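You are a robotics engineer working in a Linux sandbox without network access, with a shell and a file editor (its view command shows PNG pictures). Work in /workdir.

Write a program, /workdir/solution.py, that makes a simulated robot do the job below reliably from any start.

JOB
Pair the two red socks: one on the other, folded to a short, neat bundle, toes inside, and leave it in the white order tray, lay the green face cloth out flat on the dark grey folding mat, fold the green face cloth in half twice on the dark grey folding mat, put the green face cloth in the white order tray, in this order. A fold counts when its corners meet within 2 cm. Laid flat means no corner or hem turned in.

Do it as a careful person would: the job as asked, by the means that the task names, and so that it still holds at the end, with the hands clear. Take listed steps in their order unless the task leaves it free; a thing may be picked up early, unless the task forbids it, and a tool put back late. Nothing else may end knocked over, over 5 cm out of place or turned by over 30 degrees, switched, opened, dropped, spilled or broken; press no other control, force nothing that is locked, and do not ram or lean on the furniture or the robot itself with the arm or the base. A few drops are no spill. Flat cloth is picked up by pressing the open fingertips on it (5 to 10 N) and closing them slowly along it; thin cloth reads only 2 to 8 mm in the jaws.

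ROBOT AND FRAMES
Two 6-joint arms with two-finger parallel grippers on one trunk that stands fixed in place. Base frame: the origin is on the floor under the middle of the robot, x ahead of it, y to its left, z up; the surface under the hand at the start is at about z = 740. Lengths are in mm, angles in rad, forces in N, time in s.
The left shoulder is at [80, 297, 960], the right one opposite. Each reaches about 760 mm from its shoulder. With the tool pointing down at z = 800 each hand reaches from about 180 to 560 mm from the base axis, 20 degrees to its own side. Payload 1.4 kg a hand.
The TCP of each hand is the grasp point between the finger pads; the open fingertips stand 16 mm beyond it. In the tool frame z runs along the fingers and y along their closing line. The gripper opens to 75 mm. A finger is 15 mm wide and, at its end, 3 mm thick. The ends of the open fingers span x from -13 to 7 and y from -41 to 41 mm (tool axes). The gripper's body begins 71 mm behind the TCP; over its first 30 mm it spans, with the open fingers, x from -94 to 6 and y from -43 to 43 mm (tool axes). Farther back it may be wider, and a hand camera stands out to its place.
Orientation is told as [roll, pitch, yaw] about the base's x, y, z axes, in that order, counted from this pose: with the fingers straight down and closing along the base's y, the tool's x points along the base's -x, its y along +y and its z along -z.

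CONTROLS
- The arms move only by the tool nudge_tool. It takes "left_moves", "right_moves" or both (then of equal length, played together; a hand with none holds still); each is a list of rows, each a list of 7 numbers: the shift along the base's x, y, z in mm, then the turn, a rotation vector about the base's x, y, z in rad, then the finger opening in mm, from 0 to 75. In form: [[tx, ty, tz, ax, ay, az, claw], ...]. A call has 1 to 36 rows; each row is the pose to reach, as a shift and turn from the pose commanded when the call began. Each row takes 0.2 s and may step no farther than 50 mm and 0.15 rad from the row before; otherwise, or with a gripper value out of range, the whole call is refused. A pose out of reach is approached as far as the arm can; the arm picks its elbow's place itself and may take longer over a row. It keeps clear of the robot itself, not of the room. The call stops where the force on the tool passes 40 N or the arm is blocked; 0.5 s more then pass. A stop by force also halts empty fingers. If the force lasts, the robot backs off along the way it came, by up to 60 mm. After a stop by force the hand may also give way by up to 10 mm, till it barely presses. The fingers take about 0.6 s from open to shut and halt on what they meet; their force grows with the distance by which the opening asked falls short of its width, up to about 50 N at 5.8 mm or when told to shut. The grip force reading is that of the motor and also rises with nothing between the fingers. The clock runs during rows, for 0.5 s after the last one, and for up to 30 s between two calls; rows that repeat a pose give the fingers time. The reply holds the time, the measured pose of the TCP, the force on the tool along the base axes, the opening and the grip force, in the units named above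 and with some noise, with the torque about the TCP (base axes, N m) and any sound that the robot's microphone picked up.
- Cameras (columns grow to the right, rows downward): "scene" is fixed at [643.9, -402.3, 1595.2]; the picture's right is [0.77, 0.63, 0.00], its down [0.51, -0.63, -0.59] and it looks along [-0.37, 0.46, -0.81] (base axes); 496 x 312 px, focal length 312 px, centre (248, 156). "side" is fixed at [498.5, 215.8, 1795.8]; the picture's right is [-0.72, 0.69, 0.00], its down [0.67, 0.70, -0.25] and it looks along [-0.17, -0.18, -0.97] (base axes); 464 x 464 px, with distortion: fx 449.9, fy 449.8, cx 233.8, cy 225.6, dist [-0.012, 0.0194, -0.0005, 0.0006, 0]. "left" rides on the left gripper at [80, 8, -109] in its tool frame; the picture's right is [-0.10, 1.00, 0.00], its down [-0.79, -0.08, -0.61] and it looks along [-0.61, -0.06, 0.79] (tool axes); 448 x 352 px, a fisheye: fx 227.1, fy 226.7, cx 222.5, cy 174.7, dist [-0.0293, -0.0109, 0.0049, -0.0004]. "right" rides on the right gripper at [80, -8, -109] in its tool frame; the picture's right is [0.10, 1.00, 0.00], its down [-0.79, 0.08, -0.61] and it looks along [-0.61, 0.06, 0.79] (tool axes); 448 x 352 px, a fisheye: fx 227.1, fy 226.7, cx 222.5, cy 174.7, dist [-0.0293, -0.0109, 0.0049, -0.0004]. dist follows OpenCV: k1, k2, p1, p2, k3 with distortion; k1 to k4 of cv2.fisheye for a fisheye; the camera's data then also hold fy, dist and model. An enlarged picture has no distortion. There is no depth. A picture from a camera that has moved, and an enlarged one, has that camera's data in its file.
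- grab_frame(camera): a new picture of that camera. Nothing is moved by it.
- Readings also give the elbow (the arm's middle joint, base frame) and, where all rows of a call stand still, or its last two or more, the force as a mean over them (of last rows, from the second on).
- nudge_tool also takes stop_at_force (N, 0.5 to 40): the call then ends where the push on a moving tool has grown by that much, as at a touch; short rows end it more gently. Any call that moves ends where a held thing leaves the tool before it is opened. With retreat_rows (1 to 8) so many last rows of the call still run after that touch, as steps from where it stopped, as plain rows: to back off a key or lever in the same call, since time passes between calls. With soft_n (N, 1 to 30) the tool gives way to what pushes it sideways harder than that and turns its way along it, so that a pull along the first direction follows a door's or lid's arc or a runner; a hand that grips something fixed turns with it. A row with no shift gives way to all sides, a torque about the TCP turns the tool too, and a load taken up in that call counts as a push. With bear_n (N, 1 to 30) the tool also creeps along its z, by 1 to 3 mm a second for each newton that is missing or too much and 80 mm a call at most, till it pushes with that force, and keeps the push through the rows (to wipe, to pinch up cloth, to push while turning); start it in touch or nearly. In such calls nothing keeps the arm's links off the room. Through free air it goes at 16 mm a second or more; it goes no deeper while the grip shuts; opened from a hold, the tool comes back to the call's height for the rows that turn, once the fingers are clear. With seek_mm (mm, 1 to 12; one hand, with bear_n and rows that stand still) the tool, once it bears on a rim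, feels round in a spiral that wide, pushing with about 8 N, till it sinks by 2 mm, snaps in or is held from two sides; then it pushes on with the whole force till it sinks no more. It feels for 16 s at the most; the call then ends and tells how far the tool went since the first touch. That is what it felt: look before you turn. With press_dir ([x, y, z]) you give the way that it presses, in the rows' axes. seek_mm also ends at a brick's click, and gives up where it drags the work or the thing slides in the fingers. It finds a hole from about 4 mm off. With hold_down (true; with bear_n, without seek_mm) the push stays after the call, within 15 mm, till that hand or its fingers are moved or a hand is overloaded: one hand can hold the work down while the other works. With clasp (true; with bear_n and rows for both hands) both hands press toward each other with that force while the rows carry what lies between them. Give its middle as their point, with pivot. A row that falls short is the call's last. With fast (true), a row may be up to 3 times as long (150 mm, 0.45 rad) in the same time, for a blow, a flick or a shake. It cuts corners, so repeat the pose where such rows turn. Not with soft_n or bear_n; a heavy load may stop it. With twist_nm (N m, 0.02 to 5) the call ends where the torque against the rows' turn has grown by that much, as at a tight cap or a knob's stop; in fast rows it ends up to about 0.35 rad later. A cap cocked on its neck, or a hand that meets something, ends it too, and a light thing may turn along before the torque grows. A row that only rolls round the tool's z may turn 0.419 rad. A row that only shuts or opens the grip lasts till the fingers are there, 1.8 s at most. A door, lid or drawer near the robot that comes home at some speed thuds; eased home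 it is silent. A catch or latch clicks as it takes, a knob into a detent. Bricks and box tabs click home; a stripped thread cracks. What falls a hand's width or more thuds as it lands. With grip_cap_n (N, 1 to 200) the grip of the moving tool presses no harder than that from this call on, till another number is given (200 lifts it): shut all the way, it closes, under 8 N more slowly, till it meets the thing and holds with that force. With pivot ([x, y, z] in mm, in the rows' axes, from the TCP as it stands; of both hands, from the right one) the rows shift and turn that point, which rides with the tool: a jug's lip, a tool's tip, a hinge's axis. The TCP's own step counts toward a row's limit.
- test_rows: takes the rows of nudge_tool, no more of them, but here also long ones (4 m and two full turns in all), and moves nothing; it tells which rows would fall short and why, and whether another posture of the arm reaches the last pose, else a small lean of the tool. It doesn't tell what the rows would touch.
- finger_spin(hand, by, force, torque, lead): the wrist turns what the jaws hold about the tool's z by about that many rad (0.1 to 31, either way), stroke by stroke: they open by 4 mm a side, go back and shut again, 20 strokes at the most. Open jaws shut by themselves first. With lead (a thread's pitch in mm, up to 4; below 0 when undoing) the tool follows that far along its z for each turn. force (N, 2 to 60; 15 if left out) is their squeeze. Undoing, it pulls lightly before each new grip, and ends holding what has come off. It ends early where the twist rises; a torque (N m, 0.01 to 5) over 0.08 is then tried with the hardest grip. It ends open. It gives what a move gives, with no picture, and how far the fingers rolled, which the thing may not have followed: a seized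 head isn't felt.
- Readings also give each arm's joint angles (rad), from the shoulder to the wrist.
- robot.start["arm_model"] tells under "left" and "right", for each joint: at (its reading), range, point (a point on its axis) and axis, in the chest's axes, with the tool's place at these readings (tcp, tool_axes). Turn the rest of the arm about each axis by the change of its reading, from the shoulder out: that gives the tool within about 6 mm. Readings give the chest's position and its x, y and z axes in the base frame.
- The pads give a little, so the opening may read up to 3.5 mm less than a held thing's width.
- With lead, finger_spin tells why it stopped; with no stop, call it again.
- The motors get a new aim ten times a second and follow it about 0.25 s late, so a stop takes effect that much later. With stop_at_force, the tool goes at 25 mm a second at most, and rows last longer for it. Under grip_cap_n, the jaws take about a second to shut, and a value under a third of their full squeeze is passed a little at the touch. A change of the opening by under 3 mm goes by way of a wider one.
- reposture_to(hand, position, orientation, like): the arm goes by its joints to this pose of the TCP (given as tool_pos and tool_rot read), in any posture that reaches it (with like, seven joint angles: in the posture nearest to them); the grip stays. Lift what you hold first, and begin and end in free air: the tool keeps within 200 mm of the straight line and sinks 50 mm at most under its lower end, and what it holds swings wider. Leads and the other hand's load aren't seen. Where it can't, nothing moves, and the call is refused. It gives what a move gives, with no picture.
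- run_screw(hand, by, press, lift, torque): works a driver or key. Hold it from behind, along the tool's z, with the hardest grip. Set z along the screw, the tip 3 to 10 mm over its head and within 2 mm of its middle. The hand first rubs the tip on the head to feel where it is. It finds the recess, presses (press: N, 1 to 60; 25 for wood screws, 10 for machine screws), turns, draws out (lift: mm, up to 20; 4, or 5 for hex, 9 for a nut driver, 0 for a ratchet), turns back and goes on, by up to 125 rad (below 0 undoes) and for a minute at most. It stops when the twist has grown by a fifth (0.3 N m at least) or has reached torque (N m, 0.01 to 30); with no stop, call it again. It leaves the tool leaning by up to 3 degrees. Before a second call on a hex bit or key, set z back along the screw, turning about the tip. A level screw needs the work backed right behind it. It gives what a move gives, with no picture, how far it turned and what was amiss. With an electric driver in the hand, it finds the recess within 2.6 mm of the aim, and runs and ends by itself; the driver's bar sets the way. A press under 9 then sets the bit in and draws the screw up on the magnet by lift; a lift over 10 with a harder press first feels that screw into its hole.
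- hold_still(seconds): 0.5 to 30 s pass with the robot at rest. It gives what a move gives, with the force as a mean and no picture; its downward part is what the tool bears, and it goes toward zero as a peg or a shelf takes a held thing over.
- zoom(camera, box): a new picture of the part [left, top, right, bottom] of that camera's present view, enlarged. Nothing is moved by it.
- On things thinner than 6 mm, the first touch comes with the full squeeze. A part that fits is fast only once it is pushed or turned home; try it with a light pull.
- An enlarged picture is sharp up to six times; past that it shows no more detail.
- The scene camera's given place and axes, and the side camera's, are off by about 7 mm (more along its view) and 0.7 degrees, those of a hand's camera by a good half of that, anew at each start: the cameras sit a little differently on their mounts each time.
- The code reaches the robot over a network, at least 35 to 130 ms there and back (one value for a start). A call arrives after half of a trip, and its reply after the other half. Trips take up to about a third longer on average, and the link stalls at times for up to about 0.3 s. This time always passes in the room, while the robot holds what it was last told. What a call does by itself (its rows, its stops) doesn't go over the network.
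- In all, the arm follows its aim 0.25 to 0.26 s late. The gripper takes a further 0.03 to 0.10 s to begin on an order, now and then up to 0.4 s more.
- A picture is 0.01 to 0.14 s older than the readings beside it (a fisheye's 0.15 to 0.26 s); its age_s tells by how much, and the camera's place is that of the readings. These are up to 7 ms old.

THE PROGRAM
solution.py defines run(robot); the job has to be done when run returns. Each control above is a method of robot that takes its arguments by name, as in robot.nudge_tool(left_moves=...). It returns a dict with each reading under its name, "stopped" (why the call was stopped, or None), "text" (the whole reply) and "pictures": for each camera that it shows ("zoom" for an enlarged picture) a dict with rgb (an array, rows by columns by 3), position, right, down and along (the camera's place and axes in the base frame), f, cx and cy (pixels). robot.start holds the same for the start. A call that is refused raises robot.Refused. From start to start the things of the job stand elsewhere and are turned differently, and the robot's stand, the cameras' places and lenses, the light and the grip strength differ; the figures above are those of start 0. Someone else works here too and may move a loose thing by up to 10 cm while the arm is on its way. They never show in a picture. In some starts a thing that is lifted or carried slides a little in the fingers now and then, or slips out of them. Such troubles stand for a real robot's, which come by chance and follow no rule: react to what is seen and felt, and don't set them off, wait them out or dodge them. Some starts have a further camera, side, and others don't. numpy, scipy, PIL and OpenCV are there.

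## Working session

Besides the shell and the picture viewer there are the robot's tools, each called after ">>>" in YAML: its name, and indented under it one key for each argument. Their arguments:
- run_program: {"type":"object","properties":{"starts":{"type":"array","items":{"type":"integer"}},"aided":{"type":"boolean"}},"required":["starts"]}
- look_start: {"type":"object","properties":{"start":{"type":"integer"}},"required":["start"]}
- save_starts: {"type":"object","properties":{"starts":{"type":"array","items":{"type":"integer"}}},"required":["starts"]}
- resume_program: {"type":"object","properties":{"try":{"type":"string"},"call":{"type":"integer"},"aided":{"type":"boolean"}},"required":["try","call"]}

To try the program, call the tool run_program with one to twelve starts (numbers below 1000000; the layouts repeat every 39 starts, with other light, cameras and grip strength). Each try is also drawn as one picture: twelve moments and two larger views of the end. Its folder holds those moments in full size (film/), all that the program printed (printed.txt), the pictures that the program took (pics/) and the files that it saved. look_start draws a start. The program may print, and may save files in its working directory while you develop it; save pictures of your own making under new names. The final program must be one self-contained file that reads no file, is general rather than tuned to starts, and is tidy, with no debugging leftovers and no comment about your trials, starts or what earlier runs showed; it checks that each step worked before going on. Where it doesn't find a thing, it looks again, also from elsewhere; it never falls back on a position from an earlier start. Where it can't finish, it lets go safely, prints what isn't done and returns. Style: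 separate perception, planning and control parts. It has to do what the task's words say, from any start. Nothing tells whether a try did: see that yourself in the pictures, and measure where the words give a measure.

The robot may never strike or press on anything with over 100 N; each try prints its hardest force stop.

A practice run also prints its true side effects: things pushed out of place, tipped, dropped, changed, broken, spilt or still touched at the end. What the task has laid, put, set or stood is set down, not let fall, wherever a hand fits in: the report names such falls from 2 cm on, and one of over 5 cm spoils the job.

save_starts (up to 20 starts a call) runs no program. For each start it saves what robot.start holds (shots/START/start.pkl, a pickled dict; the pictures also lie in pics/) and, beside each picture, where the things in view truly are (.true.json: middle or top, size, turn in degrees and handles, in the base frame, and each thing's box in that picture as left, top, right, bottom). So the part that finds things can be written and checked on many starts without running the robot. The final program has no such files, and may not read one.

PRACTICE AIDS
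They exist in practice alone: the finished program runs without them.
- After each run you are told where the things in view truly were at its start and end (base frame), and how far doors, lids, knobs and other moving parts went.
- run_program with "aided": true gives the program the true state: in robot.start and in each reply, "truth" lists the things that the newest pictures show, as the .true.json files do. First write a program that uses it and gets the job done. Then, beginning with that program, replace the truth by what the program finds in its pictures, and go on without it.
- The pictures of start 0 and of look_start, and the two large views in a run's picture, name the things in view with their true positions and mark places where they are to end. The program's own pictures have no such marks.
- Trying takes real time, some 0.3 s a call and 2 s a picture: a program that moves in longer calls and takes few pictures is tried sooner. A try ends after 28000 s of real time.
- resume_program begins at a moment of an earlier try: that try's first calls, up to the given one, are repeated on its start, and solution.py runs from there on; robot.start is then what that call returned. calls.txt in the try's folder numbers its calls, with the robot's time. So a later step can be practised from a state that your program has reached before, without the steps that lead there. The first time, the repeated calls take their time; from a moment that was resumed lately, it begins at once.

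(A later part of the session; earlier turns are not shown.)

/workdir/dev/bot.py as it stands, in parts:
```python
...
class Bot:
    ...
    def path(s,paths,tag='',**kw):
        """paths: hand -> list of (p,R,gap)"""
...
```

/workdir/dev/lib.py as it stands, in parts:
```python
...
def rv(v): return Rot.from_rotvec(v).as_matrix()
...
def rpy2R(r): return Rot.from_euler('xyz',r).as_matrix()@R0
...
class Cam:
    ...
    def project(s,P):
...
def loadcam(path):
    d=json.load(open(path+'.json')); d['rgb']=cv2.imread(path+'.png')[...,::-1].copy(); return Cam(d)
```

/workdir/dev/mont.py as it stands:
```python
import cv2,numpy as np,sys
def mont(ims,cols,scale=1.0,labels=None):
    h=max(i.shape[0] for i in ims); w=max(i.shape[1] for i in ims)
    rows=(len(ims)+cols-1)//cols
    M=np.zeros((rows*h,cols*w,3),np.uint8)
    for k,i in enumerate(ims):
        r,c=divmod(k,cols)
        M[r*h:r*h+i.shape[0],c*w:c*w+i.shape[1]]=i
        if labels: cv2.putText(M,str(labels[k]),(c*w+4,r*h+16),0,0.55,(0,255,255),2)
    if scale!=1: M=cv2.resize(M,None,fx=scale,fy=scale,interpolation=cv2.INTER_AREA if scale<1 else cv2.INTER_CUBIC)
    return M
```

>>> run_program:
  starts: [2,10]
  aided: true

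```text
start 2: the program ran to its end; ended at 121 s after 101 calls; force stops 0; side effects: none; picture: runs/004_start2/film.png
truly, at the start (base frame, mm): white order tray top [450.0, 265.0, 744.0], turned 90.0 degrees; red sock middle [387.0, -20.0, 746.0]; red sock middle [537.0, -40.0, 746.0]; green face cloth middle [414.0, -303.0, 760.0]; dark grey folding mat top [450.0, -20.0, 742.0], turned 90.0 degrees; white order tray middle [450.0, 265.0, 760.0], turned -90.0 degrees; brown folding box lid flap middle [430.0, -507.0, 741.0], turned to 0.0 degrees (shut 90.0, open 0.0)
truly, at the end (base frame, mm): white order tray top [452.0, 283.0, 744.0], turned 89.0 degrees; red sock middle [386.0, -2.0, 745.0]; red sock middle [537.0, -40.0, 746.0]; green face cloth middle [414.0, -303.0, 760.0]; dark grey folding mat top [450.0, -20.0, 742.0], turned 90.0 degrees; brown folding box left lid wing middle [328.0, -597.0, 741.0], turned to 0.0 degrees (shut 90.0, open 0.0); brown folding box lid flap middle [430.0, -507.0, 741.0], turned to 0.0 degrees (shut 90.0, open 0.0); brown folding box left back ear middle [317.0, -699.0, 741.0], turned to 0.0 degrees (shut 90.0, open 0.0); brown folding box lid middle [430.0, -600.0, 741.0], turned to 0.0 degrees (shut 90.0, open 0.0); brown folding box back wall middle [430.0, -698.0, 741.0], turned to -0.0 degrees (shut 90.0, open 0.0); blue t-shirt middle [504.0, 670.0, 742.0]; brown folding box left side middle [317.0, -802.0, 741.0], turned to -0.0 degrees (shut 90.0, open 0.0); brown folding box right lid wing middle [532.0, -597.0, 741.0], turned to 0.0 degrees (shut 90.0, open 0.0); white order tray middle [452.0, 283.0, 760.0], turned -91.0 degrees; brown folding box middle [430.0, -802.0,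 741.0], turned 0.0 degrees; brown folding box right back ear middle [543.0, -699.0, 741.0], turned to 0.0 degrees (shut 90.0, open 0.0)
truly, parts that move: brown folding box lid flap turns from 90 (shut) to 0 (open) degrees: 0 at the start, 0 to 0 on the way, 0 at the end; brown folding box left lid wing turns from 90 (shut) to 0 (open) degrees: 0 at the start, 0 to 0 on the way, 0 at the end; brown folding box left back ear turns from 90 (shut) to 0 (open) degrees: 0 at the start, 0 to 0 on the way, 0 at the end; brown folding box lid turns from 90 (shut) to 0 (open) degrees: 0 at the start, 0 to 0 on the way, 0 at the end; brown folding box back wall turns from 90 (shut) to 0 (open) degrees: -0 at the start, -0 to -0 on the way, -0 at the end; brown folding box left side turns from 90 (shut) to 0 (open) degrees: -0 at the start, -0 to -0 on the way, -0 at the end; brown folding box right lid wing turns from 90 (shut) to 0 (open) degrees: 0 at the start, 0 to 0 on the way, 0 at the end; brown folding box right back ear turns from 90 (shut) to 0 (open) degrees: 0 at the start, 0 to 0 on the way, 0 at the end
8, 939.0]
right_tool_rot: [-0.007, -0.014, -0.007]
right_contact_force: [-1.2, 2.5, -1.2]
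right_mean force: [-1.9, 2.39, -0.62]
right_ft_torque: [-0.06, -0.04, -0.05]
right_finger_gap: 75.0
right_gripper_force: 0.0
right_joint angles: [-0.759, 0.178, 0.0, 1.792, 1.157, 1.566, -0.752]
right_elbow: [105.8, -346.8, 1221.5]
left joints allow a turn about the tool's z of: [2.618, -1.571]
chest position: [-0.2, -0.0, 959.9]
chest axes: [[1.0, 0.0, 0.0001], [0.0, 1.0, 0.0001], [-0.0001, -0.0001, 1.0]]
[101.4|133] bear left p=[395.1 129.2 758.2] e=[-2.  -3.  -6.7] er=[-1.7 -0.3  0.3] F=[1.7, -1.0, 9.2] mF=[-0.11, -1.1, 7.55] gap=0.3 gf=45.8 st=None
[102.6|137] up left p=[385.4 137.8 789.3] e=[ -9.7   8.6 -28.9] er=[0.5 1.3 0.3] F=[-2.1, -0.2, -1.4] mF=None gap=0.3 gf=45.4 st=None
[104.1|139] over left p=[376.5 135.7 762.8] e=[-13.5  -4.3 -12.2] er=[-3.1  3.6 -0.8] F=[1.2, -4.1, 8.3] mF=None gap=49.6 gf=0.0 st=None
[106.3|142] bear left p=[376.5 135.6 762.6] e=[-13.5  -4.4 -12.4] er=[-3.2  3.2 -0.7] F=[-0.3, -3.5, 9.7] mF=[-0.57, -3.37, 9.75] gap=49.7 gf=0.2 st=None
clock: 106.3
left_tool_pos: [376.5, 135.6, 762.6]
left_tool_rot: [-0.061, -0.393, 0.012]
left_contact_force: [-0.3, -3.5, 9.7]
left_mean force: [-0.57, -3.37, 9.75]
left_ft_torque: [0.22, 0.35, 0.03]
left_finger_gap: 49.7
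left_gripper_force: 0.2
left_joint angles: [0.485, 0.48, 0.0, 2.201, 0.086, 1.7, 0.461]
left_elbow: [183.2, 233.5, 1194.3]
right_tool_pos: [248.4, -519.1, 939.2]
right_tool_rot: [-0.007, -0.014, -0.007]
right_contact_force: [-2.2, 2.0, 0.4]
right_mean force: [-1.59, 2.28, -0.41]
right_ft_torque: [0.01, -0.06, -0.04]
right_finger_gap: 75.0
right_gripper_force: 0.1
right_joint angles: [-0.759, 0.18, 0.0, 1.791, 1.157, 1.566, -0.752]
right_elbow: [110.2, -346.9, 1223.3]
left joints allow a turn about the tool's z of: [2.618, -1.571]
chest position: [-0.4, -0.0, 959.9]
chest axes: [[1.0, 0.0, 0.0002], [0.0, 1.0, 0.0001], [-0.0002, -0.0001, 1.0]]
[115.9|159] bear left p=[378.1 139.3 761.7] e=[ 1.6  3.7 -0.9] er=[-2.2  2.3 -0.2] F=[-1.8, -0.7, 9.2] mF=[-2.07, -1.07, 9.49] gap=7.3 gf=58.6 st=None
[117.1|163] up left p=[385.6 147.  809.9] e=[  7.5   7.7 -11.8] er=[-0.5 -0.1  0.9] F=[-0.8, -0.1, -1.6] mF=None gap=0.0 gf=40.9 st=None
[118.3|164]  left p=[390.5 145.6 929. ] e=[ 12.4   6.3 -12.7] er=[-0.5 -0.4  1. ] F=[1.5, -0.8, -2.8] mF=None gap=74.9 gf=0.0 st=None
[121.1|166]  left p=[258.  532.4 941.1] e=[ 8.  12.4 -8.9] er=[ 1.6 -0.7  2.2] F=[-4.3, -3.9, -2.2] mF=None gap=74.9 gf=0.0 st=None

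start 10: the program ran to its end; ended at 119 s after 101 calls; force stops 0; side effects: none; picture: runs/004_start10/film.png
truly, at the start (base frame, mm): white order tray top [450.0, 265.0, 744.0], turned 90.0 degrees; red sock middle [387.0, -20.0, 746.0]; red sock middle [537.0, -40.0, 746.0]; green face cloth middle [469.0, -304.0, 759.0]; dark grey folding mat top [450.0, -20.0, 742.0], turned 90.0 degrees; white order tray middle [450.0, 265.0, 760.0], turned -90.0 degrees
truly, at the end (base frame, mm): white order tray top [451.0, 273.0, 744.0], turned 89.0 degrees; red sock middle [385.0, 58.0, 748.0]; red sock middle [537.0, -40.0, 746.0]; green face cloth middle [469.0, -304.0, 759.0]; dark grey folding mat top [450.0, -20.0, 742.0], turned 90.0 degrees; brown folding box left lid wing middle [328.0, -597.0, 741.0], turned to 0.0 degrees (shut 90.0, open 0.0); brown folding box lid flap middle [430.0, -507.0, 741.0], turned to 0.0 degrees (shut 90.0, open 0.0); brown folding box left back ear middle [317.0, -699.0, 741.0], turned to 0.0 degrees (shut 90.0, open 0.0); brown folding box lid middle [430.0, -600.0, 741.0], turned to 0.0 degrees (shut 90.0, open 0.0); brown folding box back wall middle [430.0, -698.0, 741.0], turned to -0.0 degrees (shut 90.0, open 0.0); brown folding box left side middle [317.0, -802.0, 741.0], turned to -0.0 degrees (shut 90.0, open 0.0); blue t-shirt middle [504.0, 670.0, 742.0]; brown folding box right lid wing middle [532.0, -597.0, 741.0], turned to 0.0 degrees (shut 90.0, open 0.0); white order tray middle [451.0, 273.0, 760.0], turned -91.0 degrees; brown folding box middle [430.0, -802.0, 741.0], turned 0.0 degrees; brown folding box right back ear middle [543.0, -699.0, 741.0], turned to 0.0 degrees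 (shut 90.0, open 0.0)
truly, parts that move: brown folding box left lid wing turns from 90 (shut) to 0 (open) degrees: 0 at the start, 0 to 0 on the way, 0 at the end; brown folding box lid flap turns from 90 (shut) to 0 (open) degrees: 0 at the start, 0 to 0 on the way, 0 at the end; brown folding box left back ear turns from 90 (shut) to 0 (open) degrees: 0 at the start, 0 to 0 on the way, 0 at the end; brown folding box lid turns from 90 (shut) to 0 (open) degrees: 0 at the start, 0 to 0 on the way, 0 at the end; brown folding box back wall turns from 90 (shut) to 0 (open) degrees: -0 at the start, -0 to -0 on the way, -0 at the end; brown folding box left side turns from 90 (shut) to 0 (open) degrees: -0 at the start, -0 to -0 on the way, -0 at the end; brown folding box right lid wing turns from 90 (shut) to 0 (open) degrees: 0 at the start, 0 to 0 on the way, 0 at the end; brown folding box right back ear turns from 90 (shut) to 0 (open) degrees: 0 at the start, 0 to 0 on the way, 0 at the end
, 1.9, -1.1]
right_mean force: [-2.31, 2.41, -0.85]
right_ft_torque: [0.01, -0.1, -0.01]
right_finger_gap: 74.7
right_gripper_force: 0.1
right_joint angles: [-0.766, 0.175, 0.0, 1.792, 1.161, 1.578, -0.747]
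right_elbow: [106.1, -344.7, 1221.1]
left joints allow a turn about the tool's z of: [2.618, -1.571]
chest position: [-0.1, 0.1, 960.1]
chest axes: [[1.0, 0.0, 0.0], [0.0, 1.0, 0.0001], [0.0, -0.0001, 1.0]]
[105.7|141] bear left p=[396.4 137.1 759.2] e=[ 0.   1.4 -0.8] er=[-0.9 -0.9  0.5] F=[-0.8, -0.8, 8.8] mF=[-0.86, 0.42, 8.55] gap=1.5 gf=50.3 st=None
[106.8|146] up left p=[383.9 143.8 792.2] e=[-12.5   6.7 -27. ] er=[0.6 1.5 0.5] F=[0.0, 0.0, -0.6] mF=None gap=1.5 gf=50.6 st=None
[108.2|149] over left p=[374.5 136.8 757. ] e=[-15.5  -3.2 -18. ] er=[-1.3  3.5 -0.6] F=[1.4, -3.7, 1.6] mF=None gap=49.9 gf=0.1 st=None
[110.5|155] bear left p=[385.9 136.3 754.4] e=[ -4.1  -3.7 -20.6] er=[-1.3  0.   0.3] F=[-2.1, -0.8, 10.0] mF=[-0.6, -1.75, 5.69] gap=50.2 gf=0.1 st=None
clock: 110.5
left_tool_pos: [385.9, 136.3, 754.4]
left_tool_rot: [-0.026, -0.449, 0.017]
left_contact_force: [-2.1, -0.8, 10.0]
left_mean force: [-0.6, -1.75, 5.69]
left_ft_torque: [0.1, 0.17, 0.03]
left_finger_gap: 50.2
left_gripper_force: 0.1
left_joint angles: [0.499, 0.513, 0.0, 2.204, 0.016, 1.765, 0.471]
left_elbow: [189.7, 227.2, 1190.1]
right_tool_pos: [245.3, -521.2, 940.9]
right_tool_rot: [-0.017, -0.007, -0.019]
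right_contact_force: [-2.0, 0.9, -0.6]
right_mean force: [-2.16, 1.93, -0.47]
right_ft_torque: [0.01, -0.07, -0.06]
right_finger_gap: 74.7
right_gripper_force: 0.1
right_joint angles: [-0.766, 0.175, 0.0, 1.789, 1.161, 1.578, -0.747]
right_elbow: [108.6, -343.9, 1220.0]
left joints allow a turn about the tool's z of: [2.618, -1.571]
chest position: [-0.2, 0.1, 960.1]
chest axes: [[1.0, 0.0, 0.0002], [0.0, 1.0, 0.0001], [-0.0002, -0.0001, 1.0]]
[113.5|163] bear left p=[394.9 139.9 755.2] e=[9.  3.6 0.8] er=[-0.9 -2.1  1.4] F=[0.6, 0.7, 0.3] mF=[-1.85, 0.0, 9.07] gap=17.2 gf=4.7 st=stopped in row 7 (left hand): the held thing left the tool; the commanded pose is now the measured one
[114.7|168] up left p=[396.9 138.6 811.9] e=[ 2.  -1.3 -3.3] er=[-1.5 -3.1  1.4] F=[0.0, 0.7, -1.9] mF=None gap=3.8 gf=50.0 st=None
[115.9|170]  left p=[403.1 136.3 933.5] e=[ 8.2 -3.6 -1.7] er=[-1.5 -3.4  1.4] F=[-0.1, -0.2, -2.1] mF=None gap=75.3 gf=0.0 st=None
[118.7|173]  left p=[251.6 517.8 947.5] e=[ 1.6 -2.2 -2.5] er=[ 0.2 -3.1  3.4] F=[-2.7, -3.7, -3.1] mF=None gap=75.3 gf=0.0 st=None
```

```bash
cd /workdir; grep '^\[' runs/004_start2/printed.txt | cut -c1-200 | head -48; grep '!' runs/004_start2/printed.txt
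```

```text
[2.8|2] park left p=[243.6 516.2 950.2] e=[-6.4 -3.8  0.2] er=[-0.2  0.7  1.6] F=[-3.0, -3.5, -2.3] mF=None gap=74.9 gf=0.1 st=None
[2.8|2] park right p=[ 246.3 -518.2  951.6] e=[-3.7  1.8  1.6] er=[ 0.1  0.6 -1.4] F=[-2.8, 3.5, -1.9] mF=None gap=74.9 gf=0.1 st=None
[6.0|5] pose right p=[393.4 -18.4 951.3] e=[3.4 1.6 1.3] er=[ 1.9 -1.6  1.1] F=[-6.9, -4.5, -2.9] mF=None gap=74.9 gf=0.1 st=None
[7.3|7] held right p=[387.4 -22.1 952.3] e=[-2.6 -2.1  2.3] er=[ 0.8 -0.4  0.5] F=[-7.4, -6.7, -3.1] mF=[-7.72, -6.29, -3.42] gap=74.9 gf=0.2 st=None
[9.2|9] pose right p=[385.8 -23.6 942.9] e=[-4.2 -3.6 -7.1] er=[-1.   2.2 -1.8] F=[6.2, 4.7, 1.6] mF=None gap=74.9 gf=0.2 st=None
[10.4|10] held right p=[389.5 -21.4 943.1] e=[-0.5 -1.4 -6.9] er=[-0.6  1.2 -0.7] F=[6.9, 4.4, 2.8] mF=[6.88, 5.05, 2.07] gap=74.9 gf=0.0 st=None
[12.3|12] pose right p=[ 346.  -143.6  847.8] e=[-4.  -3.6 -2.2] er=[-1.3  1.2  1.3] F=[3.6, 1.2, -0.5] mF=None gap=74.9 gf=0.0 st=None
[13.6|14] held right p=[ 347.8 -141.5  847.3] e=[-2.2 -1.5 -2.7] er=[-0.7  0.8  0.8] F=[3.1, 1.8, 0.3] mF=[3.54, 2.05, -0.04] gap=74.9 gf=0.1 st=None
[15.7|16] pose right p=[ 348.7 -143.7  849.3] e=[-1.3 -3.7 -0.7] er=[-0.5  0.2 -2.3] F=[-1.5, -1.6, 0.2] mF=None gap=74.9 gf=0.0 st=None
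[17.0|17] held right p=[ 349.1 -143.9  849.3] e=[-0.9 -3.9 -0.7] er=[-0.5  0.2 -1.1] F=[-1.6, -0.8, -0.4] mF=[-1.14, -1.83, -0.49] gap=74.9 gf=0.1 st=None
[20.5|20] pose right p=[ 347.7 -140.   844.9] e=[-2.3  0.  -5.1] er=[-0.9  1.3  2.2] F=[4.0, 3.3, -0.4] mF=None gap=74.9 gf=0.0 st=None
[21.8|22] held right p=[ 347.8 -139.7  844.7] e=[-2.2  0.3 -5.3] er=[-0.9  1.3  1. ] F=[5.3, 2.8, -0.1] mF=[5.24, 2.95, -0.94] gap=74.9 gf=0.1 st=None
[24.1|24] pose right p=[ 345.9 -140.9  845.3] e=[-4.1 -0.9 -4.7] er=[ 0.1  2.2 -1.7] F=[5.6, 2.4, -0.9] mF=None gap=74.9 gf=0.1 st=None
[25.3|25] held right p=[ 348.5 -140.6  845.6] e=[-1.5 -0.6 -4.4] er=[ 0.   1.3 -0.8] F=[6.2, 1.8, -0.3] mF=[5.03, 2.08, -0.75] gap=74.9 gf=0.0 st=None
[27.0|27] pose right p=[ 534.4 -137.   858.8] e=[4.4 3.  8.8] er=[ 0.8 -2.8 -0.9] F=[-6.1, -1.8, -0.5] mF=None gap=74.9 gf=0.0 st=None
[28.2|29] held right p=[ 529.  -138.8  856.9] e=[-1.   1.2  6.9] er=[ 0.2 -1.3 -0.5] F=[-6.6, -1.6, -0.3] mF=[-7.67, -2.46, -0.16] gap=74.9 gf=0.0 st=None
[29.9|31] pose right p=[ 527.7 -138.9  856.3] e=[-2.3  1.1  6.3] er=[-0.1 -0.3 -1.4] F=[-5.3, -1.8, 0.6] mF=None gap=74.9 gf=0.1 st=None
[31.2|32] held right p=[ 527.7 -138.4  856.3] e=[-2.3  1.6  6.3] er=[-0.1 -0.4 -0.3] F=[-3.9, -0.3, 0.2] mF=[-4.43, -0.24, 0.54] gap=74.9 gf=0.0 st=None
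[33.1|34] pose right p=[370.    1.2 841. ] e=[ 0.   1.2 -9. ] er=[0.1 0.9 1.2] F=[3.3, 2.1, -2.3] mF=None gap=74.9 gf=0.0 st=None
[34.3|35] held right p=[369.    0.1 840.9] e=[-1.   0.1 -9.1] er=[-0.3  0.9  0.5] F=[2.6, 1.7, -2.2] mF=[2.61, 2.4, -1.97] gap=74.9 gf=0.2 st=None
[35.4|37] pose right p=[367.   -1.4 808.5] e=[-3.  -1.4  8.5] er=[0.2 0.5 0.6] F=[-1.0, -0.4, 2.6] mF=None gap=74.9 gf=0.1 st=None
[36.9|38] held right p=[370.1   1.3 808.2] e=[0.1 1.3 8.2] er=[ 0.7 -0.2  0.5] F=[0.0, -0.6, 2.1] mF=[-0.41, -0.38, 2.07] gap=74.9 gf=0.1 st=None
[38.9|41] over right p=[ 394.9 -180.   780. ] e=[4.9 0.  5. ] er=[ 0.  -1.9  1. ] F=[-3.6, -2.1, 1.4] mF=None gap=50.3 gf=0.1 st=None
[41.2|45] bear right p=[ 394.1 -180.2  758.8] e=[  4.1  -0.2 -16.2] er=[-0.2 -0.9  0.4] F=[0.4, 0.7, 3.1] mF=[-2.36, -0.98, 2.32] gap=50.3 gf=0.1 st=None
[45.8|50] bear right p=[ 396.3 -174.8  757.5] e=[ 2.2  5.4 -1.3] er=[ 1.3 -1.2  0.1] F=[-4.3, -1.3, 9.5] mF=[-2.26, -0.6, 8.06] gap=0.2 gf=45.2 st=None
[47.2|53] up right p=[ 387.2 -178.8  789.5] e=[ -9.1  -4.  -28. ] er=[0.4 0.5 0.2] F=[-0.6, -0.5, -0.8] mF=None gap=0.2 gf=45.3 st=None
[48.6|54] over right p=[ 360.5 -190.4  756.9] e=[-29.5 -10.4 -18.1] er=[-0.8  6.1  1. ] F=[-2.0, -1.2, 9.1] mF=None gap=49.3 gf=0.1 st=None
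[50.8|59] bear right p=[ 360.7 -190.4  756.9] e=[-29.3 -10.4 -18.1] er=[-0.8  5.8  1. ] F=[-1.2, -1.8, 10.3] mF=[-1.59, -1.54, 10.0] gap=49.3 gf=0.0 st=None
[54.0|65] bear right p=[ 385.9 -183.8  755.4] e=[25.2  6.6 -1.5] er=[ 0.4 -0.3  0.5] F=[-2.0, -1.1, 9.9] mF=[-1.79, -0.88, 7.51] gap=0.1 gf=43.2 st=None
[55.1|68] up right p=[ 386.5 -183.4  800.9] e=[  0.6   0.4 -14.5] er=[ 0.6 -1.   0.2] F=[0.0, -1.8, -1.5] mF=None gap=0.1 gf=42.9 st=None
[56.3|69]  right p=[ 390.3 -182.1  920. ] e=[  4.4   1.7 -15.4] er=[ 0.7 -1.5  0.3] F=[0.8, -0.8, -1.7] mF=None gap=75.0 gf=0.1 st=None
[58.9|71]  right p=[ 249.8 -518.2  937.6] e=[ -0.2   1.8 -12.4] er=[-0.6 -1.3 -1.5] F=[-2.8, 3.9, -1.8] mF=None gap=75.0 gf=0.0 st=None
[62.3|74] pose left p=[381.8  15.8 955.3] e=[-8.2 35.8  5.3] er=[-1.2 -0.9 -0.7] F=[-8.7, 7.1, -4.2] mF=None gap=74.9 gf=0.2 st=None
[63.6|75] held left p=[382.3  15.5 956.3] e=[ 0.5 -0.3  1. ] er=[-0.1 -0.1  0.2] F=[0.2, -0.2, 1.6] mF=[-4.35, 3.61, -1.67] gap=74.9 gf=0.0 st=None
[65.5|78] pose left p=[385.3 -18.2 933.1] e=[ -4.7   1.8 -16.9] er=[2.3 2.7 2.7] F=[6.1, -5.6, 1.0] mF=None gap=74.9 gf=0.0 st=None
[66.8|79] held left p=[387.3 -19.3 933.4] e=[ -2.7   0.7 -16.6] er=[2.1 2.2 1.7] F=[6.1, -5.0, 0.9] mF=[5.65, -5.47, 0.86] gap=74.9 gf=0.0 st=None
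[68.6|82] pose left p=[344.6 104.1 837.5] e=[ -5.4   4.1 -12.5] er=[ 2.8  2.2 -0.6] F=[6.3, -2.6, -0.5] mF=None gap=74.9 gf=0.0 st=None
[69.9|83] held left p=[345.9 101.7 837.5] e=[ -4.1   1.7 -12.5] er=[2.2 1.9 0.1] F=[3.4, -2.4, -1.4] mF=[4.92, -3.14, -1.37] gap=74.9 gf=0.0 st=None
[72.2|86] pose left p=[345.5 102.6 839.5] e=[ -4.5   2.6 -10.5] er=[1.9 0.8 2.9] F=[2.1, -0.6, -0.2] mF=None gap=74.9 gf=0.0 st=None
[73.5|87] held left p=[346.4 102.9 839.3] e=[ -3.6   2.9 -10.7] er=[1.8 0.7 1.8] F=[1.9, -0.6, -0.9] mF=[2.63, -0.92, -0.95] gap=74.9 gf=0.1 st=None
[77.1|91] pose left p=[345.4 102.  838.2] e=[ -4.6   2.  -11.8] er=[ 1.5  2.3 -1. ] F=[3.8, -2.8, -1.8] mF=None gap=74.9 gf=0.0 st=None
[78.4|93] held left p=[346.1 101.6 838.2] e=[ -3.9   1.6 -11.8] er=[ 1.4  2.2 -0.2] F=[4.9, -3.4, -0.3] mF=[4.53, -2.97, -1.04] gap=74.9 gf=0.0 st=None
[80.8|96] pose left p=[346.1 100.3 839.6] e=[ -3.9   0.3 -10.4] er=[0.8 2.6 2.3] F=[5.3, -2.2, -0.7] mF=None gap=74.9 gf=0.2 st=None
[82.1|97] held left p=[347.2  99.9 840.1] e=[-2.8 -0.1 -9.9] er=[0.8 2.2 1.8] F=[4.4, -3.0, -0.3] mF=[4.66, -3.39, -0.95] gap=74.9 gf=0.0 st=None
[83.8|99] pose left p=[536.   95.6 855.8] e=[ 6.  -4.4  5.8] er=[-0.5 -2.   2.1] F=[-7.1, 2.5, -0.4] mF=None gap=74.9 gf=0.0 st=None
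[85.0|100] held left p=[529.8  97.9 854. ] e=[-0.2 -2.1  4. ] er=[ 0.2 -0.5  1.8] F=[-8.7, 3.8, 0.1] mF=[-8.68, 3.95, -0.35] gap=74.9 gf=0.0 st=None
[86.7|103] pose left p=[527.3  97.7 845.1] e=[-2.7 -2.3 -4.9] er=[1.3 0.4 2.7] F=[4.5, -3.5, 0.8] mF=None gap=74.9 gf=0.0 st=None
[88.0|104] held left p=[527.3  97.2 845.1] e=[-2.7 -2.8 -4.9] er=[1.4 0.3 1.5] F=[4.0, -3.0, 0.6] mF=[4.38, -2.53, 0.99] gap=74.9 gf=0.1 st=None
   ! left hand out of reach, approached as far as the arm can row 14 (row 14: joint 4 at its end (1 is at the shoulder); short by 37.0 mm and 0.0 rad)
```

```bash
cd /workdir; cat > dev/handerr.py <<'E'
import sys,glob; sys.path.insert(0,'/workdir/dev')
from lib import *
from mont import mont
from scipy.optimize import least_squares
from scipy.ndimage import map_coordinates
def matfit(cam,m,draw=None):
    C=np.array([[-165,-195],[165,-195],[165,195],[-165,195]])+m[:2]
    P=[];N=[]
    for i in range(4):
        a,b=C[i],C[(i+1)%4]; t=(b-a)/np.linalg.norm(b-a); n=np.array([t[1],-t[0]])
        for u in np.linspace(.02,.98,60): P.append([*(a+(b-a)*u),742]); N.append([*n,0])
    P=np.array(P);N=np.array(N)
    im=cv2.GaussianBlur(cam.rgb.astype(np.float32),(0,0),0.7); yel=(im[...,0]+im[...,1])/2-im[...,2]
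    p0,M0=cam.p.copy(),cam.M.copy()
    def setx(x): cam.p=p0+x[:3]; cam.M=M0@rv(x[3:]/200).T
    x=np.zeros(6)
    for W in (30,20,8,4):
        setx(x); uv=cam.project(P); nn=cam.project(P+N)-uv; nn/=np.linalg.norm(nn,axis=1)[:,None]
        ts=np.arange(-W,W+.1,.25)
        S=uv[:,None]+nn[:,None]*ts[None,:,None]
        def smp(I,S): return map_coordinates(I,[S[...,1],S[...,0]],order=1,cval=np.nan)
        g=smp(yel,S+nn[:,None]*1.5)-smp(yel,S-nn[:,None]*1.5)
        inner=smp(im.sum(2),S-nn[:,None]*4); ys=smp(yel,S-nn[:,None]*4); rr=smp(im[...,0]-im[...,1],S-nn[:,None]*4)
        g=np.where((ys<0)&(inner>130)&(rr<10),g,0); g=np.nan_to_num(g)
        k=g.argmax(1); ok=g.max(1)>18
        T=S[np.arange(len(P)),k]
        def res(x):
            setx(x); return np.r_[((cam.project(P[ok])-T[ok])*nn[ok]).sum(1),x[:3]*0.05,x[3:]*0.02]
        r=least_squares(res,x,loss='soft_l1' if W>10 else 'cauchy',f_scale=0.5); x=r.x
    setx(x)
    if draw is not None:
        for q in cam.project(P): cv2.circle(draw,tuple(np.round(q).astype(int)),1,(0,0,255),-1)
    return x[:3],x[3:]/200,ok.reshape(4,-1).sum(1),np.median(np.abs(r.fun[:-6]))
if __name__=='__main__':
  for run in ('004_start2','004_start10'):
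    rec=json.load(open(f'runs/{run}/rec.json')); ims=[]
    for h in ('right','left'):
        fs=sorted(glob.glob(f'runs/{run}/pics/*_{h}.png'))[1:11]
        for f,rc in zip(fs,[r for r in rec if r[0]==h]):
            cam=loadcam(f[:-4]); d=cam.rgb[...,::-1].copy(); R=rpy2R(rc[2]); p=np.array(rc[1])
            off=R.T@(cam.p-p)
            dp,w,n,e=matfit(cam,np.array([450,-20,742.]),d); ims.append(d)
            tcp=cam.p-rv(w)@R@off
            print(run,h,p,'dcam',dp,'dtcp',tcp-p,'w base',np.degrees(w),'w tool',np.degrees(R.T@w),n,round(e,2))
    cv2.imwrite(f'dev/m_{run}.png',mont(ims,5,0.75))
E
python3 dev/handerr.py
```

```text
004_start2 right [387.4 -22.1 952.3] dcam [-87.3   2.9  57.6] dtcp [-83.   -0.4  60.7] w base [-0.6 -2.2 -1.5] w tool [ 0.7 -2.2  1.5] [48 45 42  2] 0.21
004_start2 right [389.5 -21.4 943.1] dcam [-94.3  -3.2  55.9] dtcp [-89.3  -7.2  58.1] w base [-0.5 -1.8 -2.1] w tool [ 2.  -1.2  1.6] [49 54 60  0] 0.11
004_start2 right [ 347.8 -141.5  847.3] dcam [0. 0. 0.] dtcp [-0. -0. -0.] w base [-0.  0.  0.] w tool [0. 0. 0.] [0 0 0 0] nan
004_start2 right [ 349.1 -143.9  849.3] dcam [ -9.1 -54.7 -86.8] dtcp [ 13.6 -34.7 -56.4] w base [ 14.7 -10.8  -3.9] w tool [ -2.9 -18.    3.9] [60  6 11 57] 0.27
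004_start2 right [ 347.8 -139.7  844.7] dcam [ 269.9 -158.5  -45.9] dtcp [166.5 -91.5 -65.4] w base [29.7 46.9  3.7] w tool [12.  54.  -5.2] [25 31  0  0] 0.31
004_start2 right [ 348.5 -140.6  845.6] dcam [-102.3  -46.5  -73.5] dtcp [-90.4 -44.3 -43.4] w base [  0.  -13.8   1. ] w tool [ -0.6 -13.8  -0.8] [59 24  2  2] 0.21
004_start2 right [ 529.  -138.8  856.9] dcam [-70.1 -11.6  42.2] dtcp [-68.8 -17.   44.5] w base [-0.8 -1.1 -2.1] w tool [ 1.7 -1.1  1.5] [36 60 33  0] 0.21
004_start2 right [ 527.7 -138.4  856.3] dcam [-69.3 -30.6  28.7] dtcp [-65.2 -32.7  33.8] w base [ 1.  -2.2 -1.7] w tool [ 0.9 -2.4  1.5] [31 45 52  0] 0.24
004_start2 right [369.    0.1 840.9] dcam [-99.9  19.9  41.4] dtcp [-93.6  10.8  39.5] w base [-3.2 -1.5 -3.3] w tool [4.2 0.9 2.2] [52 39 54  0] 0.14
004_start2 right [370.1   1.3 808.2] dcam [-121.6    6.7  -36.8] dtcp [-104.8    5.5  -16.4] w base [  3.2 -10.5  -3.2] w tool [  5.1 -10.1   1.7] [ 0 31 18  0] 0.25
004_start2 left [382.3  15.5 956.3] dcam [ 12.  181.2 -86.6] dtcp [ 11.5 137.5 -72.8] w base [-28.5   2.    5.5] w tool [28.4  1.7 -6.1] [60  8 31 59] 0.31
004_start2 left [387.3 -19.3 933.4] dcam [-90.8  27.5  48.6] dtcp [-94.1  28.7  44.7] w base [-1.3  3.6  2.2] w tool [ 2.4  2.4 -2.9] [59 49 58  0] 0.15
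004_start2 left [345.9 101.7 837.5] dcam [ 40.7 -52.   91.2] dtcp [ 35.1 -26.5  89.6] w base [11.1  2.6  2.5] w tool [-11.    2.7  -2.7] [60  0 24 60] 0.19
004_start2 left [346.4 102.9 839.3] dcam [ 18.8  -9.6 -58.1] dtcp [ 17.2 -23.2 -50.8] w base [-9.3  3.7  4.8] w tool [ 9.4 -3.8 -4.6] [12  1  0 51] 0.08
004_start2 left [346.1 101.6 838.2] dcam [ 34.5  46.2 -25.2] dtcp [ 24.6  46.8 -29.5] w base [-1.2  3.5  3.1] w tool [-1.6  3.4 -3. ] [ 0 30 29 15] 0.12
004_start2 left [347.2  99.9 840.1] dcam [22.8 17.8 58. ] dtcp [ 4.2 25.9 33.4] w base [-0.4 13.   4.6] w tool [-1.7 13.1 -4. ] [ 6 28 41  0] 0.22
004_start2 left [529.8  97.9 854. ] dcam [-71.1  23.9  37.5] dtcp [-75.3  25.6  30. ] w base [-1.7  3.7  1.8] w tool [ 0.7  3.7 -2.3] [34 60 27  0] 0.18
004_start2 left [527.3  97.2 845.1] dcam [-1.2 -9.2  0.6] dtcp [-13.9 -17.   -9.5] w base [-2.7  7.7 -2.7] w tool [6.5 5.6 0. ] [26 12  0  0] 0.2
004_start2 left [364.4 -38.4 833.4] dcam [29.4 77.9 -7.6] dtcp [27.5 66.7  1.7] w base [-10.7   4.3   2.9] w tool [ 9.8 -3.6 -5.8] [32  2 44 39] 0.27
004_start2 left [367.7 -42.1 803.3] dcam [74.8 16.3 26.7] dtcp [51.7 18.3  8. ] w base [-0.1 15.8  1.8] w tool [ 9.2 12.1 -4.7] [16 24  0 31] 0.2
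004_start10 right [386.2 -24.  953.5] dcam [  6.1 243.5 -94.7] dtcp [  8.6 173.6 -75.4] w base [-37.3  -2.   -2.5] w tool [37.4 -1.7  2.1] [60  8 38 11] 0.2
004_start10 right [390.7 -21.1 937.5] dcam [-106.8  -13.4   56.7] dtcp [-102.7  -18.8   57. ] w base [-0.3 -0.4 -3.2] w tool [ 1.3 -0.2  3. ] [55 54 60  1] 0.11
004_start10 right [ 352.7 -142.3  845.7] dcam [  -4.1  -87.3 -131.4] dtcp [ 19.5 -50.5 -99.2] w base [ 23.3 -14.   -1.2] w tool [-23.3 -13.9   1.4] [ 5  3 17 49] 0.17
004_start10 right [ 352.9 -143.9  846.2] dcam [ 27.3 -35.5  45.3] dtcp [ 31.1 -40.1  44.9] w base [-0.8 -0.3 -3.2] w tool [0.8 0.4 3.2] [60 19 19 60] 0.14
004_start10 right [ 349.8 -142.4  840. ] dcam [ 25.2 -34.7 -25.4] dtcp [ 22.7 -40.5 -23.7] w base [-1.6 -0.1 -2.8] w tool [ 1.  -1.1  2.8] [36 32  0 14] 0.12
004_start10 right [ 349.7 -142.1  840.8] dcam [ 23.  -40.4 -52.3] dtcp [ 28.5 -43.6 -41.7] w base [ 1.1 -5.  -2.1] w tool [-0.3 -5.   2.5] [58 21  0  8] 0.23
004_start10 right [ 532.1 -141.9  851.8] dcam [-83.8 -15.   32.9] dtcp [-83.  -20.4  34.4] w base [ 0.7 -0.7 -2.9] w tool [ 0.6 -0.6  3. ] [39 60 31  0] 0.18
004_start10 right [ 532.4 -140.6  850.1] dcam [  6.1  13.7 -19.2] dtcp [ -0.1  22.9 -19.4] w base [4.4 3.  2.4] w tool [-5.9  0.7  0.1] [ 0 45 42  0] 0.13
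004_start10 right [370.    1.5 834.1] dcam [16.3 10.3  3.5] dtcp [20.7  9.1  6.8] w base [ 1.9 -0.5 -2.8] w tool [-0.3 -1.6  3. ] [ 0  0 54 28] 0.12
004_start10 right [371.9   2.7 802.7] dcam [ 14.7  35.9 -12.9] dtcp [ 18.4  34.2 -10.7] w base [ 2.2  0.5 -3.3] w tool [-0.9 -1.   3.8] [ 0 23 50 25] 0.16
004_start10 left [380.6  11.5 954.8] dcam [-95.   -2.7  50.8] dtcp [-90.4  -4.1  54.5] w base [-2.3 -2.2  1.9] w tool [ 2.2 -2.3 -1.9] [45 46 42  2] 0.19
004_start10 left [387.1 -17.6 932.5] dcam [-97.8  -5.2  44.6] dtcp [-93.1  -5.4  49.7] w base [-2.3 -1.7  2.1] w tool [ 0.5 -2.6 -2.3] [60 53 51  1] 0.14
004_start10 left [347.2 106.6 837.5] dcam [ 23.8  68.7 -78.8] dtcp [ 28.6  37.3 -69.9] w base [-18.5  -2.    2.8] w tool [18.6 -1.9 -2.4] [17  9  0 53] 0.22
004_start10 left [345.4 106.9 839.7] dcam [   4.9   47.9 -111.8] dtcp [ 15.9  18.3 -83.9] w base [-19.9  -2.6   5.1] w tool [ 12.6 -15.7  -5.1] [13  3 27 60] 0.19
004_start10 left [347.4 104.3 837.1] dcam [25.9 36.4 83.1] dtcp [-17.9  21.8  64.6] w base [-9.9 16.5 10.4] w tool [-4.9 19.1 -9.5] [13 22 28  0] 0.18
004_start10 left [347.8 102.8 838.9] dcam [-96.2  -8.5  43. ] dtcp [-95.4  -2.1  44.5] w base [ 0.3 -0.7  3. ] w tool [-1.4 -0.7 -2.6] [60 40 59  0] 0.16
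004_start10 left [528.  104.5 848.6] dcam [-73.7   7.7  35.9] dtcp [-71.4  10.8  40.3] w base [-1.2 -2.1  2.1] w tool [ 0.2 -2.  -2.4] [31 60 37  0] 0.26
004_start10 left [528.5 102.4 844.8] dcam [-62.6  23.1  26.4] dtcp [-59.4  22.8  32. ] w base [-2.2 -1.8  1.2] w tool [ 0.6 -2.6 -1.6] [54 52 32  0] 0.18
004_start10 left [364.3 -37.3 837.6] dcam [110.   39.4 -22.1] dtcp [79.9  8.  -9.7] w base [-14.1   9.2 -11. ] w tool [19.1 -2.1  5.9] [37 21  0 12] 0.2
004_start10 left [367.3 -40.6 800. ] dcam [ 68.5   9.7 -11.3] dtcp [ 51.8 -11.5  -3.1] w base [-9.5  5.  -6.6] w tool [11.9 -2.4  3.3] [29 20  0 14] 0.19
numpy/_core/fromnumeric.py:3860: RuntimeWarning: Mean of empty slice.
  return _methods._mean(a, axis=axis, dtype=dtype,
numpy/_core/_methods.py:144: RuntimeWarning: invalid value encountered in scalar divide
  ret = ret.dtype.type(ret / rcount)
```

View /workdir/dev/m_004_start2.png

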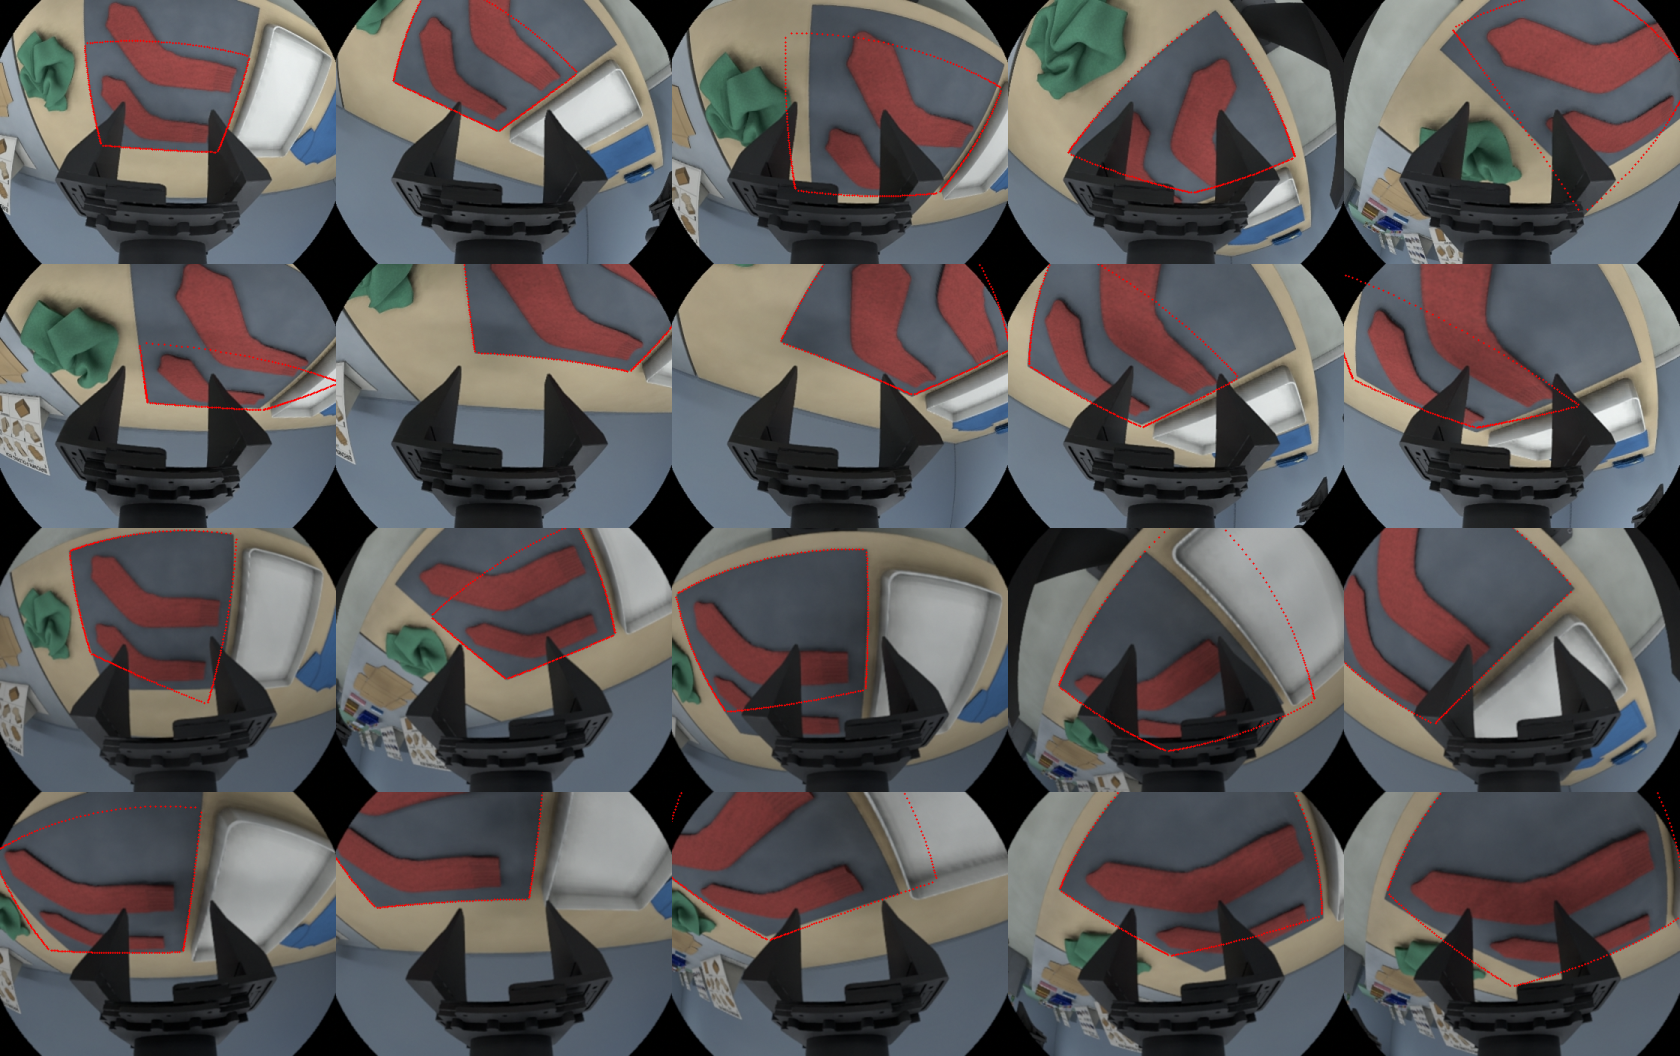

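```bash
cd /workdir; sed -i 's/\[\[-165,-195\],\[165,-195\],\[165,195\],\[-165,195\]\]/[[-195,-165],[195,-165],[195,165],[-195,165]]/' dev/handerr.py; python3 dev/handerr.py 2>/dev/null | cut -c5-
```

```text
start2 right [387.4 -22.1 952.3] dcam [ 0.8  5.1 -0.2] dtcp [5.5 1.5 3.3] w base [-0.8 -2.4 -1.5] w tool [ 0.8 -2.5  1.4] [49 46 47  8] 0.2
start2 right [389.5 -21.4 943.1] dcam [-2.3  8.7  3.9] dtcp [2.6 4.5 6. ] w base [-0.7 -1.9 -2.1] w tool [ 2.1 -1.2  1.6] [35 54 60 21] 0.13
start2 right [ 347.8 -141.5  847.3] dcam [1.1 5.5 1. ] dtcp [5.4 0.9 4.2] w base [-1.5 -2.3 -1.3] w tool [ 1.5 -2.2  1.3] [54 20 50 60] 0.21
start2 right [ 349.1 -143.9  849.3] dcam [-3.4  6.4  2.1] dtcp [3.4 2.8 3.6] w base [-1.  -2.6 -1.8] w tool [ 2.5 -1.2  1.8] [60  2 15 60] 0.1
start2 right [ 347.8 -139.7  844.7] dcam [ 29.5 -57.1  -6.2] dtcp [ 14.9 -36.4 -20.7] w base [12.1  5.6 -4.1] w tool [-4.6 12.6  3.7] [33 26  0 15] 0.14
start2 right [ 348.5 -140.6  845.6] dcam [33.1  4.7  3.8] dtcp [33.9 -0.7  5. ] w base [-0.3 -0.6 -2.4] w tool [ 1.2 -0.6  2.1] [49 29 42  0] 0.27
start2 right [ 529.  -138.8  856.9] dcam [-0.4 10.9 10.7] dtcp [ 1.   5.3 13.1] w base [-1.1 -1.2 -2.1] w tool [ 1.9 -1.2  1.3] [26 60 25  0] 0.24
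start2 right [ 527.7 -138.4  856.3] dcam [-1.8 10.5 11.6] dtcp [ 0.9  5.4 11.3] w base [-1.4 -0.7 -2. ] w tool [2.3 0.1 1.1] [24 47 38  0] 0.23
start2 right [369.    0.1 840.9] dcam [-3.5  7.8  3.9] dtcp [1.4 4.4 5.6] w base [-0.6 -1.8 -1.8] w tool [ 2.1 -1.   1.2] [38 41 55 27] 0.17
start2 right [370.1   1.3 808.2] dcam [-3.   4.   2.8] dtcp [2.  1.8 5.9] w base [ 0.2 -2.  -1.7] w tool [ 1.6 -1.7  1.3] [30 37 53 29] 0.32
start2 left [382.3  15.5 956.3] dcam [3.4 2.5 6.4] dtcp [-2.3  5.7  2. ] w base [-0.5  3.2  3.1] w tool [ 0.5  3.2 -3.2] [52 45 40 60] 0.2
start2 left [387.3 -19.3 933.4] dcam [-1.2  9.6  0.6] dtcp [-4.3 11.9 -3.9] w base [-0.8  3.7  2.4] w tool [ 2.   2.7 -3. ] [60 49 42 27] 0.1
start2 left [345.9 101.7 837.5] dcam [10.8 11.3 -3.6] dtcp [ 0.6  8.8 -9.8] w base [-3.1  5.2  3. ] w tool [ 3.2  5.3 -2.7] [47  0 18 60] 0.24
start2 left [346.4 102.9 839.3] dcam [38.5 -2.3 16.4] dtcp [16.9  4.2  6. ] w base [ 2.2 11.7  2.8] w tool [ 6.6 10.  -2.5] [10  1 30 60] 0.11
start2 left [346.1 101.6 838.2] dcam [5.7 3.3 2.4] dtcp [-1.6  3.8 -0.8] w base [-1.1  2.3  2.8] w tool [-0.9  2.5 -2.7] [ 0 42 28 20] 0.11
start2 left [347.2  99.9 840.1] dcam [19.5  2.9  5.7] dtcp [13.4  5.3 -3.8] w base [-1.4  4.8  2.1] w tool [ 0.3  4.8 -2.3] [11 23 40  0] 0.25
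start2 left [529.8  97.9 854. ] dcam [-1.7  4.8 -0.4] dtcp [-4.6  5.  -5.6] w base [-2.5  2.6  1.5] w tool [ 1.5  2.7 -2.4] [24 60 19  0] 0.19
start2 left [527.3  97.2 845.1] dcam [-8.7  7.9 -6.2] dtcp [-9.4  7.4 -6.9] w base [-2.9  2.1  1.6] w tool [ 2.6  0.6 -3. ] [42 36 22  0] 0.3
start2 left [364.4 -38.4 833.4] dcam [-0.7  8.1  0.5] dtcp [-4.4 10.4 -4.5] w base [-0.2  4.   1.9] w tool [ 2.1  3.  -2.5] [52 37 43 32] 0.15
start2 left [367.7 -42.1 803.3] dcam [-3.6  4.3 -1.7] dtcp [-5.5  6.8 -5.7] w base [-0.2  3.1  2.1] w tool [ 1.5  2.3 -2.6] [48 33 38 31] 0.19
start10 right [386.2 -24.  953.5] dcam [-10.3  11.1   7. ] dtcp [-8.1  4.1  8.2] w base [-1.6 -1.  -2.9] w tool [ 1.6 -1.   2.8] [51 44 51 25] 0.22
start10 right [390.7 -21.1 937.5] dcam [-12.7  -0.2   6.1] dtcp [-8.8 -5.8  6.1] w base [-0.5 -0.3 -3.3] w tool [ 1.4 -0.   3. ] [39 54 60 24] 0.13
start10 right [ 352.7 -142.3  845.7] dcam [-8.1  8.6  8. ] dtcp [-6.6  1.3  9.1] w base [-1.7 -0.8 -2.9] w tool [ 1.7 -0.7  2.9] [54 28 60 60] 0.17
start10 right [ 352.9 -143.9  846.2] dcam [66.6 11.  22.2] dtcp [36.4 -0.1  7.6] w base [-4.7 15.6 -2. ] w tool [-7.5 14.5  1.7] [49  6 13 60] 0.15
start10 right [ 349.8 -142.4  840. ] dcam [-3.6  9.1  2.8] dtcp [-4.1  3.7  5.3] w base [-1.5 -1.1 -2.6] w tool [ 0.3 -1.7  2.7] [35 46  0 18] 0.07
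start10 right [ 349.7 -142.1  840.8] dcam [ 0.5 28.6 27.5] dtcp [-2.8 13.9 22.6] w base [-4.3  2.5 -4.7] w tool [5.9 2.4 2.5] [57 41 47  0] 0.35
start10 right [ 532.1 -141.9  851.8] dcam [-10.5  12.8   8.8] dtcp [-10.8   5.2   8.3] w base [-0.5  0.2 -3.4] w tool [2.  0.2 2.8] [28 60 23  0] 0.23
start10 right [ 532.4 -140.6  850.1] dcam [-14.3   5.3   8.7] dtcp [-11.8  -1.    7.2] w base [-0.6  0.6 -3.1] w tool [1.6 0.8 2.7] [27 54 38  0] 0.16
start10 right [370.    1.5 834.1] dcam [-14.3  -2.2   5.1] dtcp [-10.   -6.7   5.2] w base [-0.4 -0.5 -2.8] w tool [ 1.4 -0.1  2.6] [42 42 55 30] 0.17
start10 right [371.9   2.7 802.7] dcam [-14.2  -0.1   6.2] dtcp [-9.9 -5.2  5.8] w base [-0.6 -0.3 -3. ] w tool [1.6 0.2 2.6] [41 40 52 30] 0.15
start10 left [380.6  11.5 954.8] dcam [-8.4 -9.3 -6.8] dtcp [ -2.8 -10.7  -2.3] w base [-2.2 -2.8  1.9] w tool [ 2.2 -2.9 -1.9] [49 47 47 16] 0.08
start10 left [387.1 -17.6 932.5] dcam [ -8.9 -13.6  -5.8] dtcp [ -3.7 -14.2   0. ] w base [-2.4 -2.   2. ] w tool [ 0.4 -3.  -2.2] [60 53 37 20] 0.14
start10 left [347.2 106.6 837.5] dcam [ -6.9  -5.1 -11.5] dtcp [ 0.3 -7.3 -6.2] w base [-2.4 -3.7  1.8] w tool [ 2.5 -3.6 -1.9] [56 21 54 60] 0.27
start10 left [345.4 106.9 839.7] dcam [  1.1  -8.6 -10.3] dtcp [  3.  -11.7  -7.8] w base [-2.5  0.1  2. ] w tool [ 1.9 -1.6 -2. ] [27  2 60 60] 0.13
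start10 left [347.4 104.3 837.1] dcam [-4.  -2.5 -6.3] dtcp [ 1.4 -3.8 -3.9] w base [-1.5 -3.6  1.5] w tool [ 3.6 -1.4 -1.6] [ 0 43 39 17] 0.16
start10 left [347.8 102.8 838.9] dcam [35.2 -5.  -7.1] dtcp [36.9 -5.8 -4.1] w base [-4.1 -1.3  2. ] w tool [ 3.  -1.2 -3.5] [24 38 51  0] 0.35
start10 left [528.  104.5 848.6] dcam [ -3.7 -11.6   2.3] dtcp [-0.8 -9.3  8. ] w base [-1.4 -2.7  1.8] w tool [ 0.6 -2.6 -2.3] [23 60 26  0] 0.18
start10 left [528.5 102.4 844.8] dcam [-5.7 -9.2 -3.3] dtcp [-0.9 -8.9  4.6] w base [-2.1 -3.1  1.4] w tool [-0.2 -3.7 -1.5] [40 52 24  0] 0.15
start10 left [364.3 -37.3 837.6] dcam [-12.7 -12.4  -8.7] dtcp [ -7.3 -14.9  -1.1] w base [-3.2 -2.4  1.5] w tool [ 0.4 -3.9 -1.7] [56 42 35 26] 0.22
start10 left [367.3 -40.6 800. ] dcam [-7.2 -8.7 -4.5] dtcp [ -3.9 -11.3   1.1] w base [-3.  -1.2  1.2] w tool [ 1.2 -2.8 -1.6] [54 36 28 28] 0.23
```

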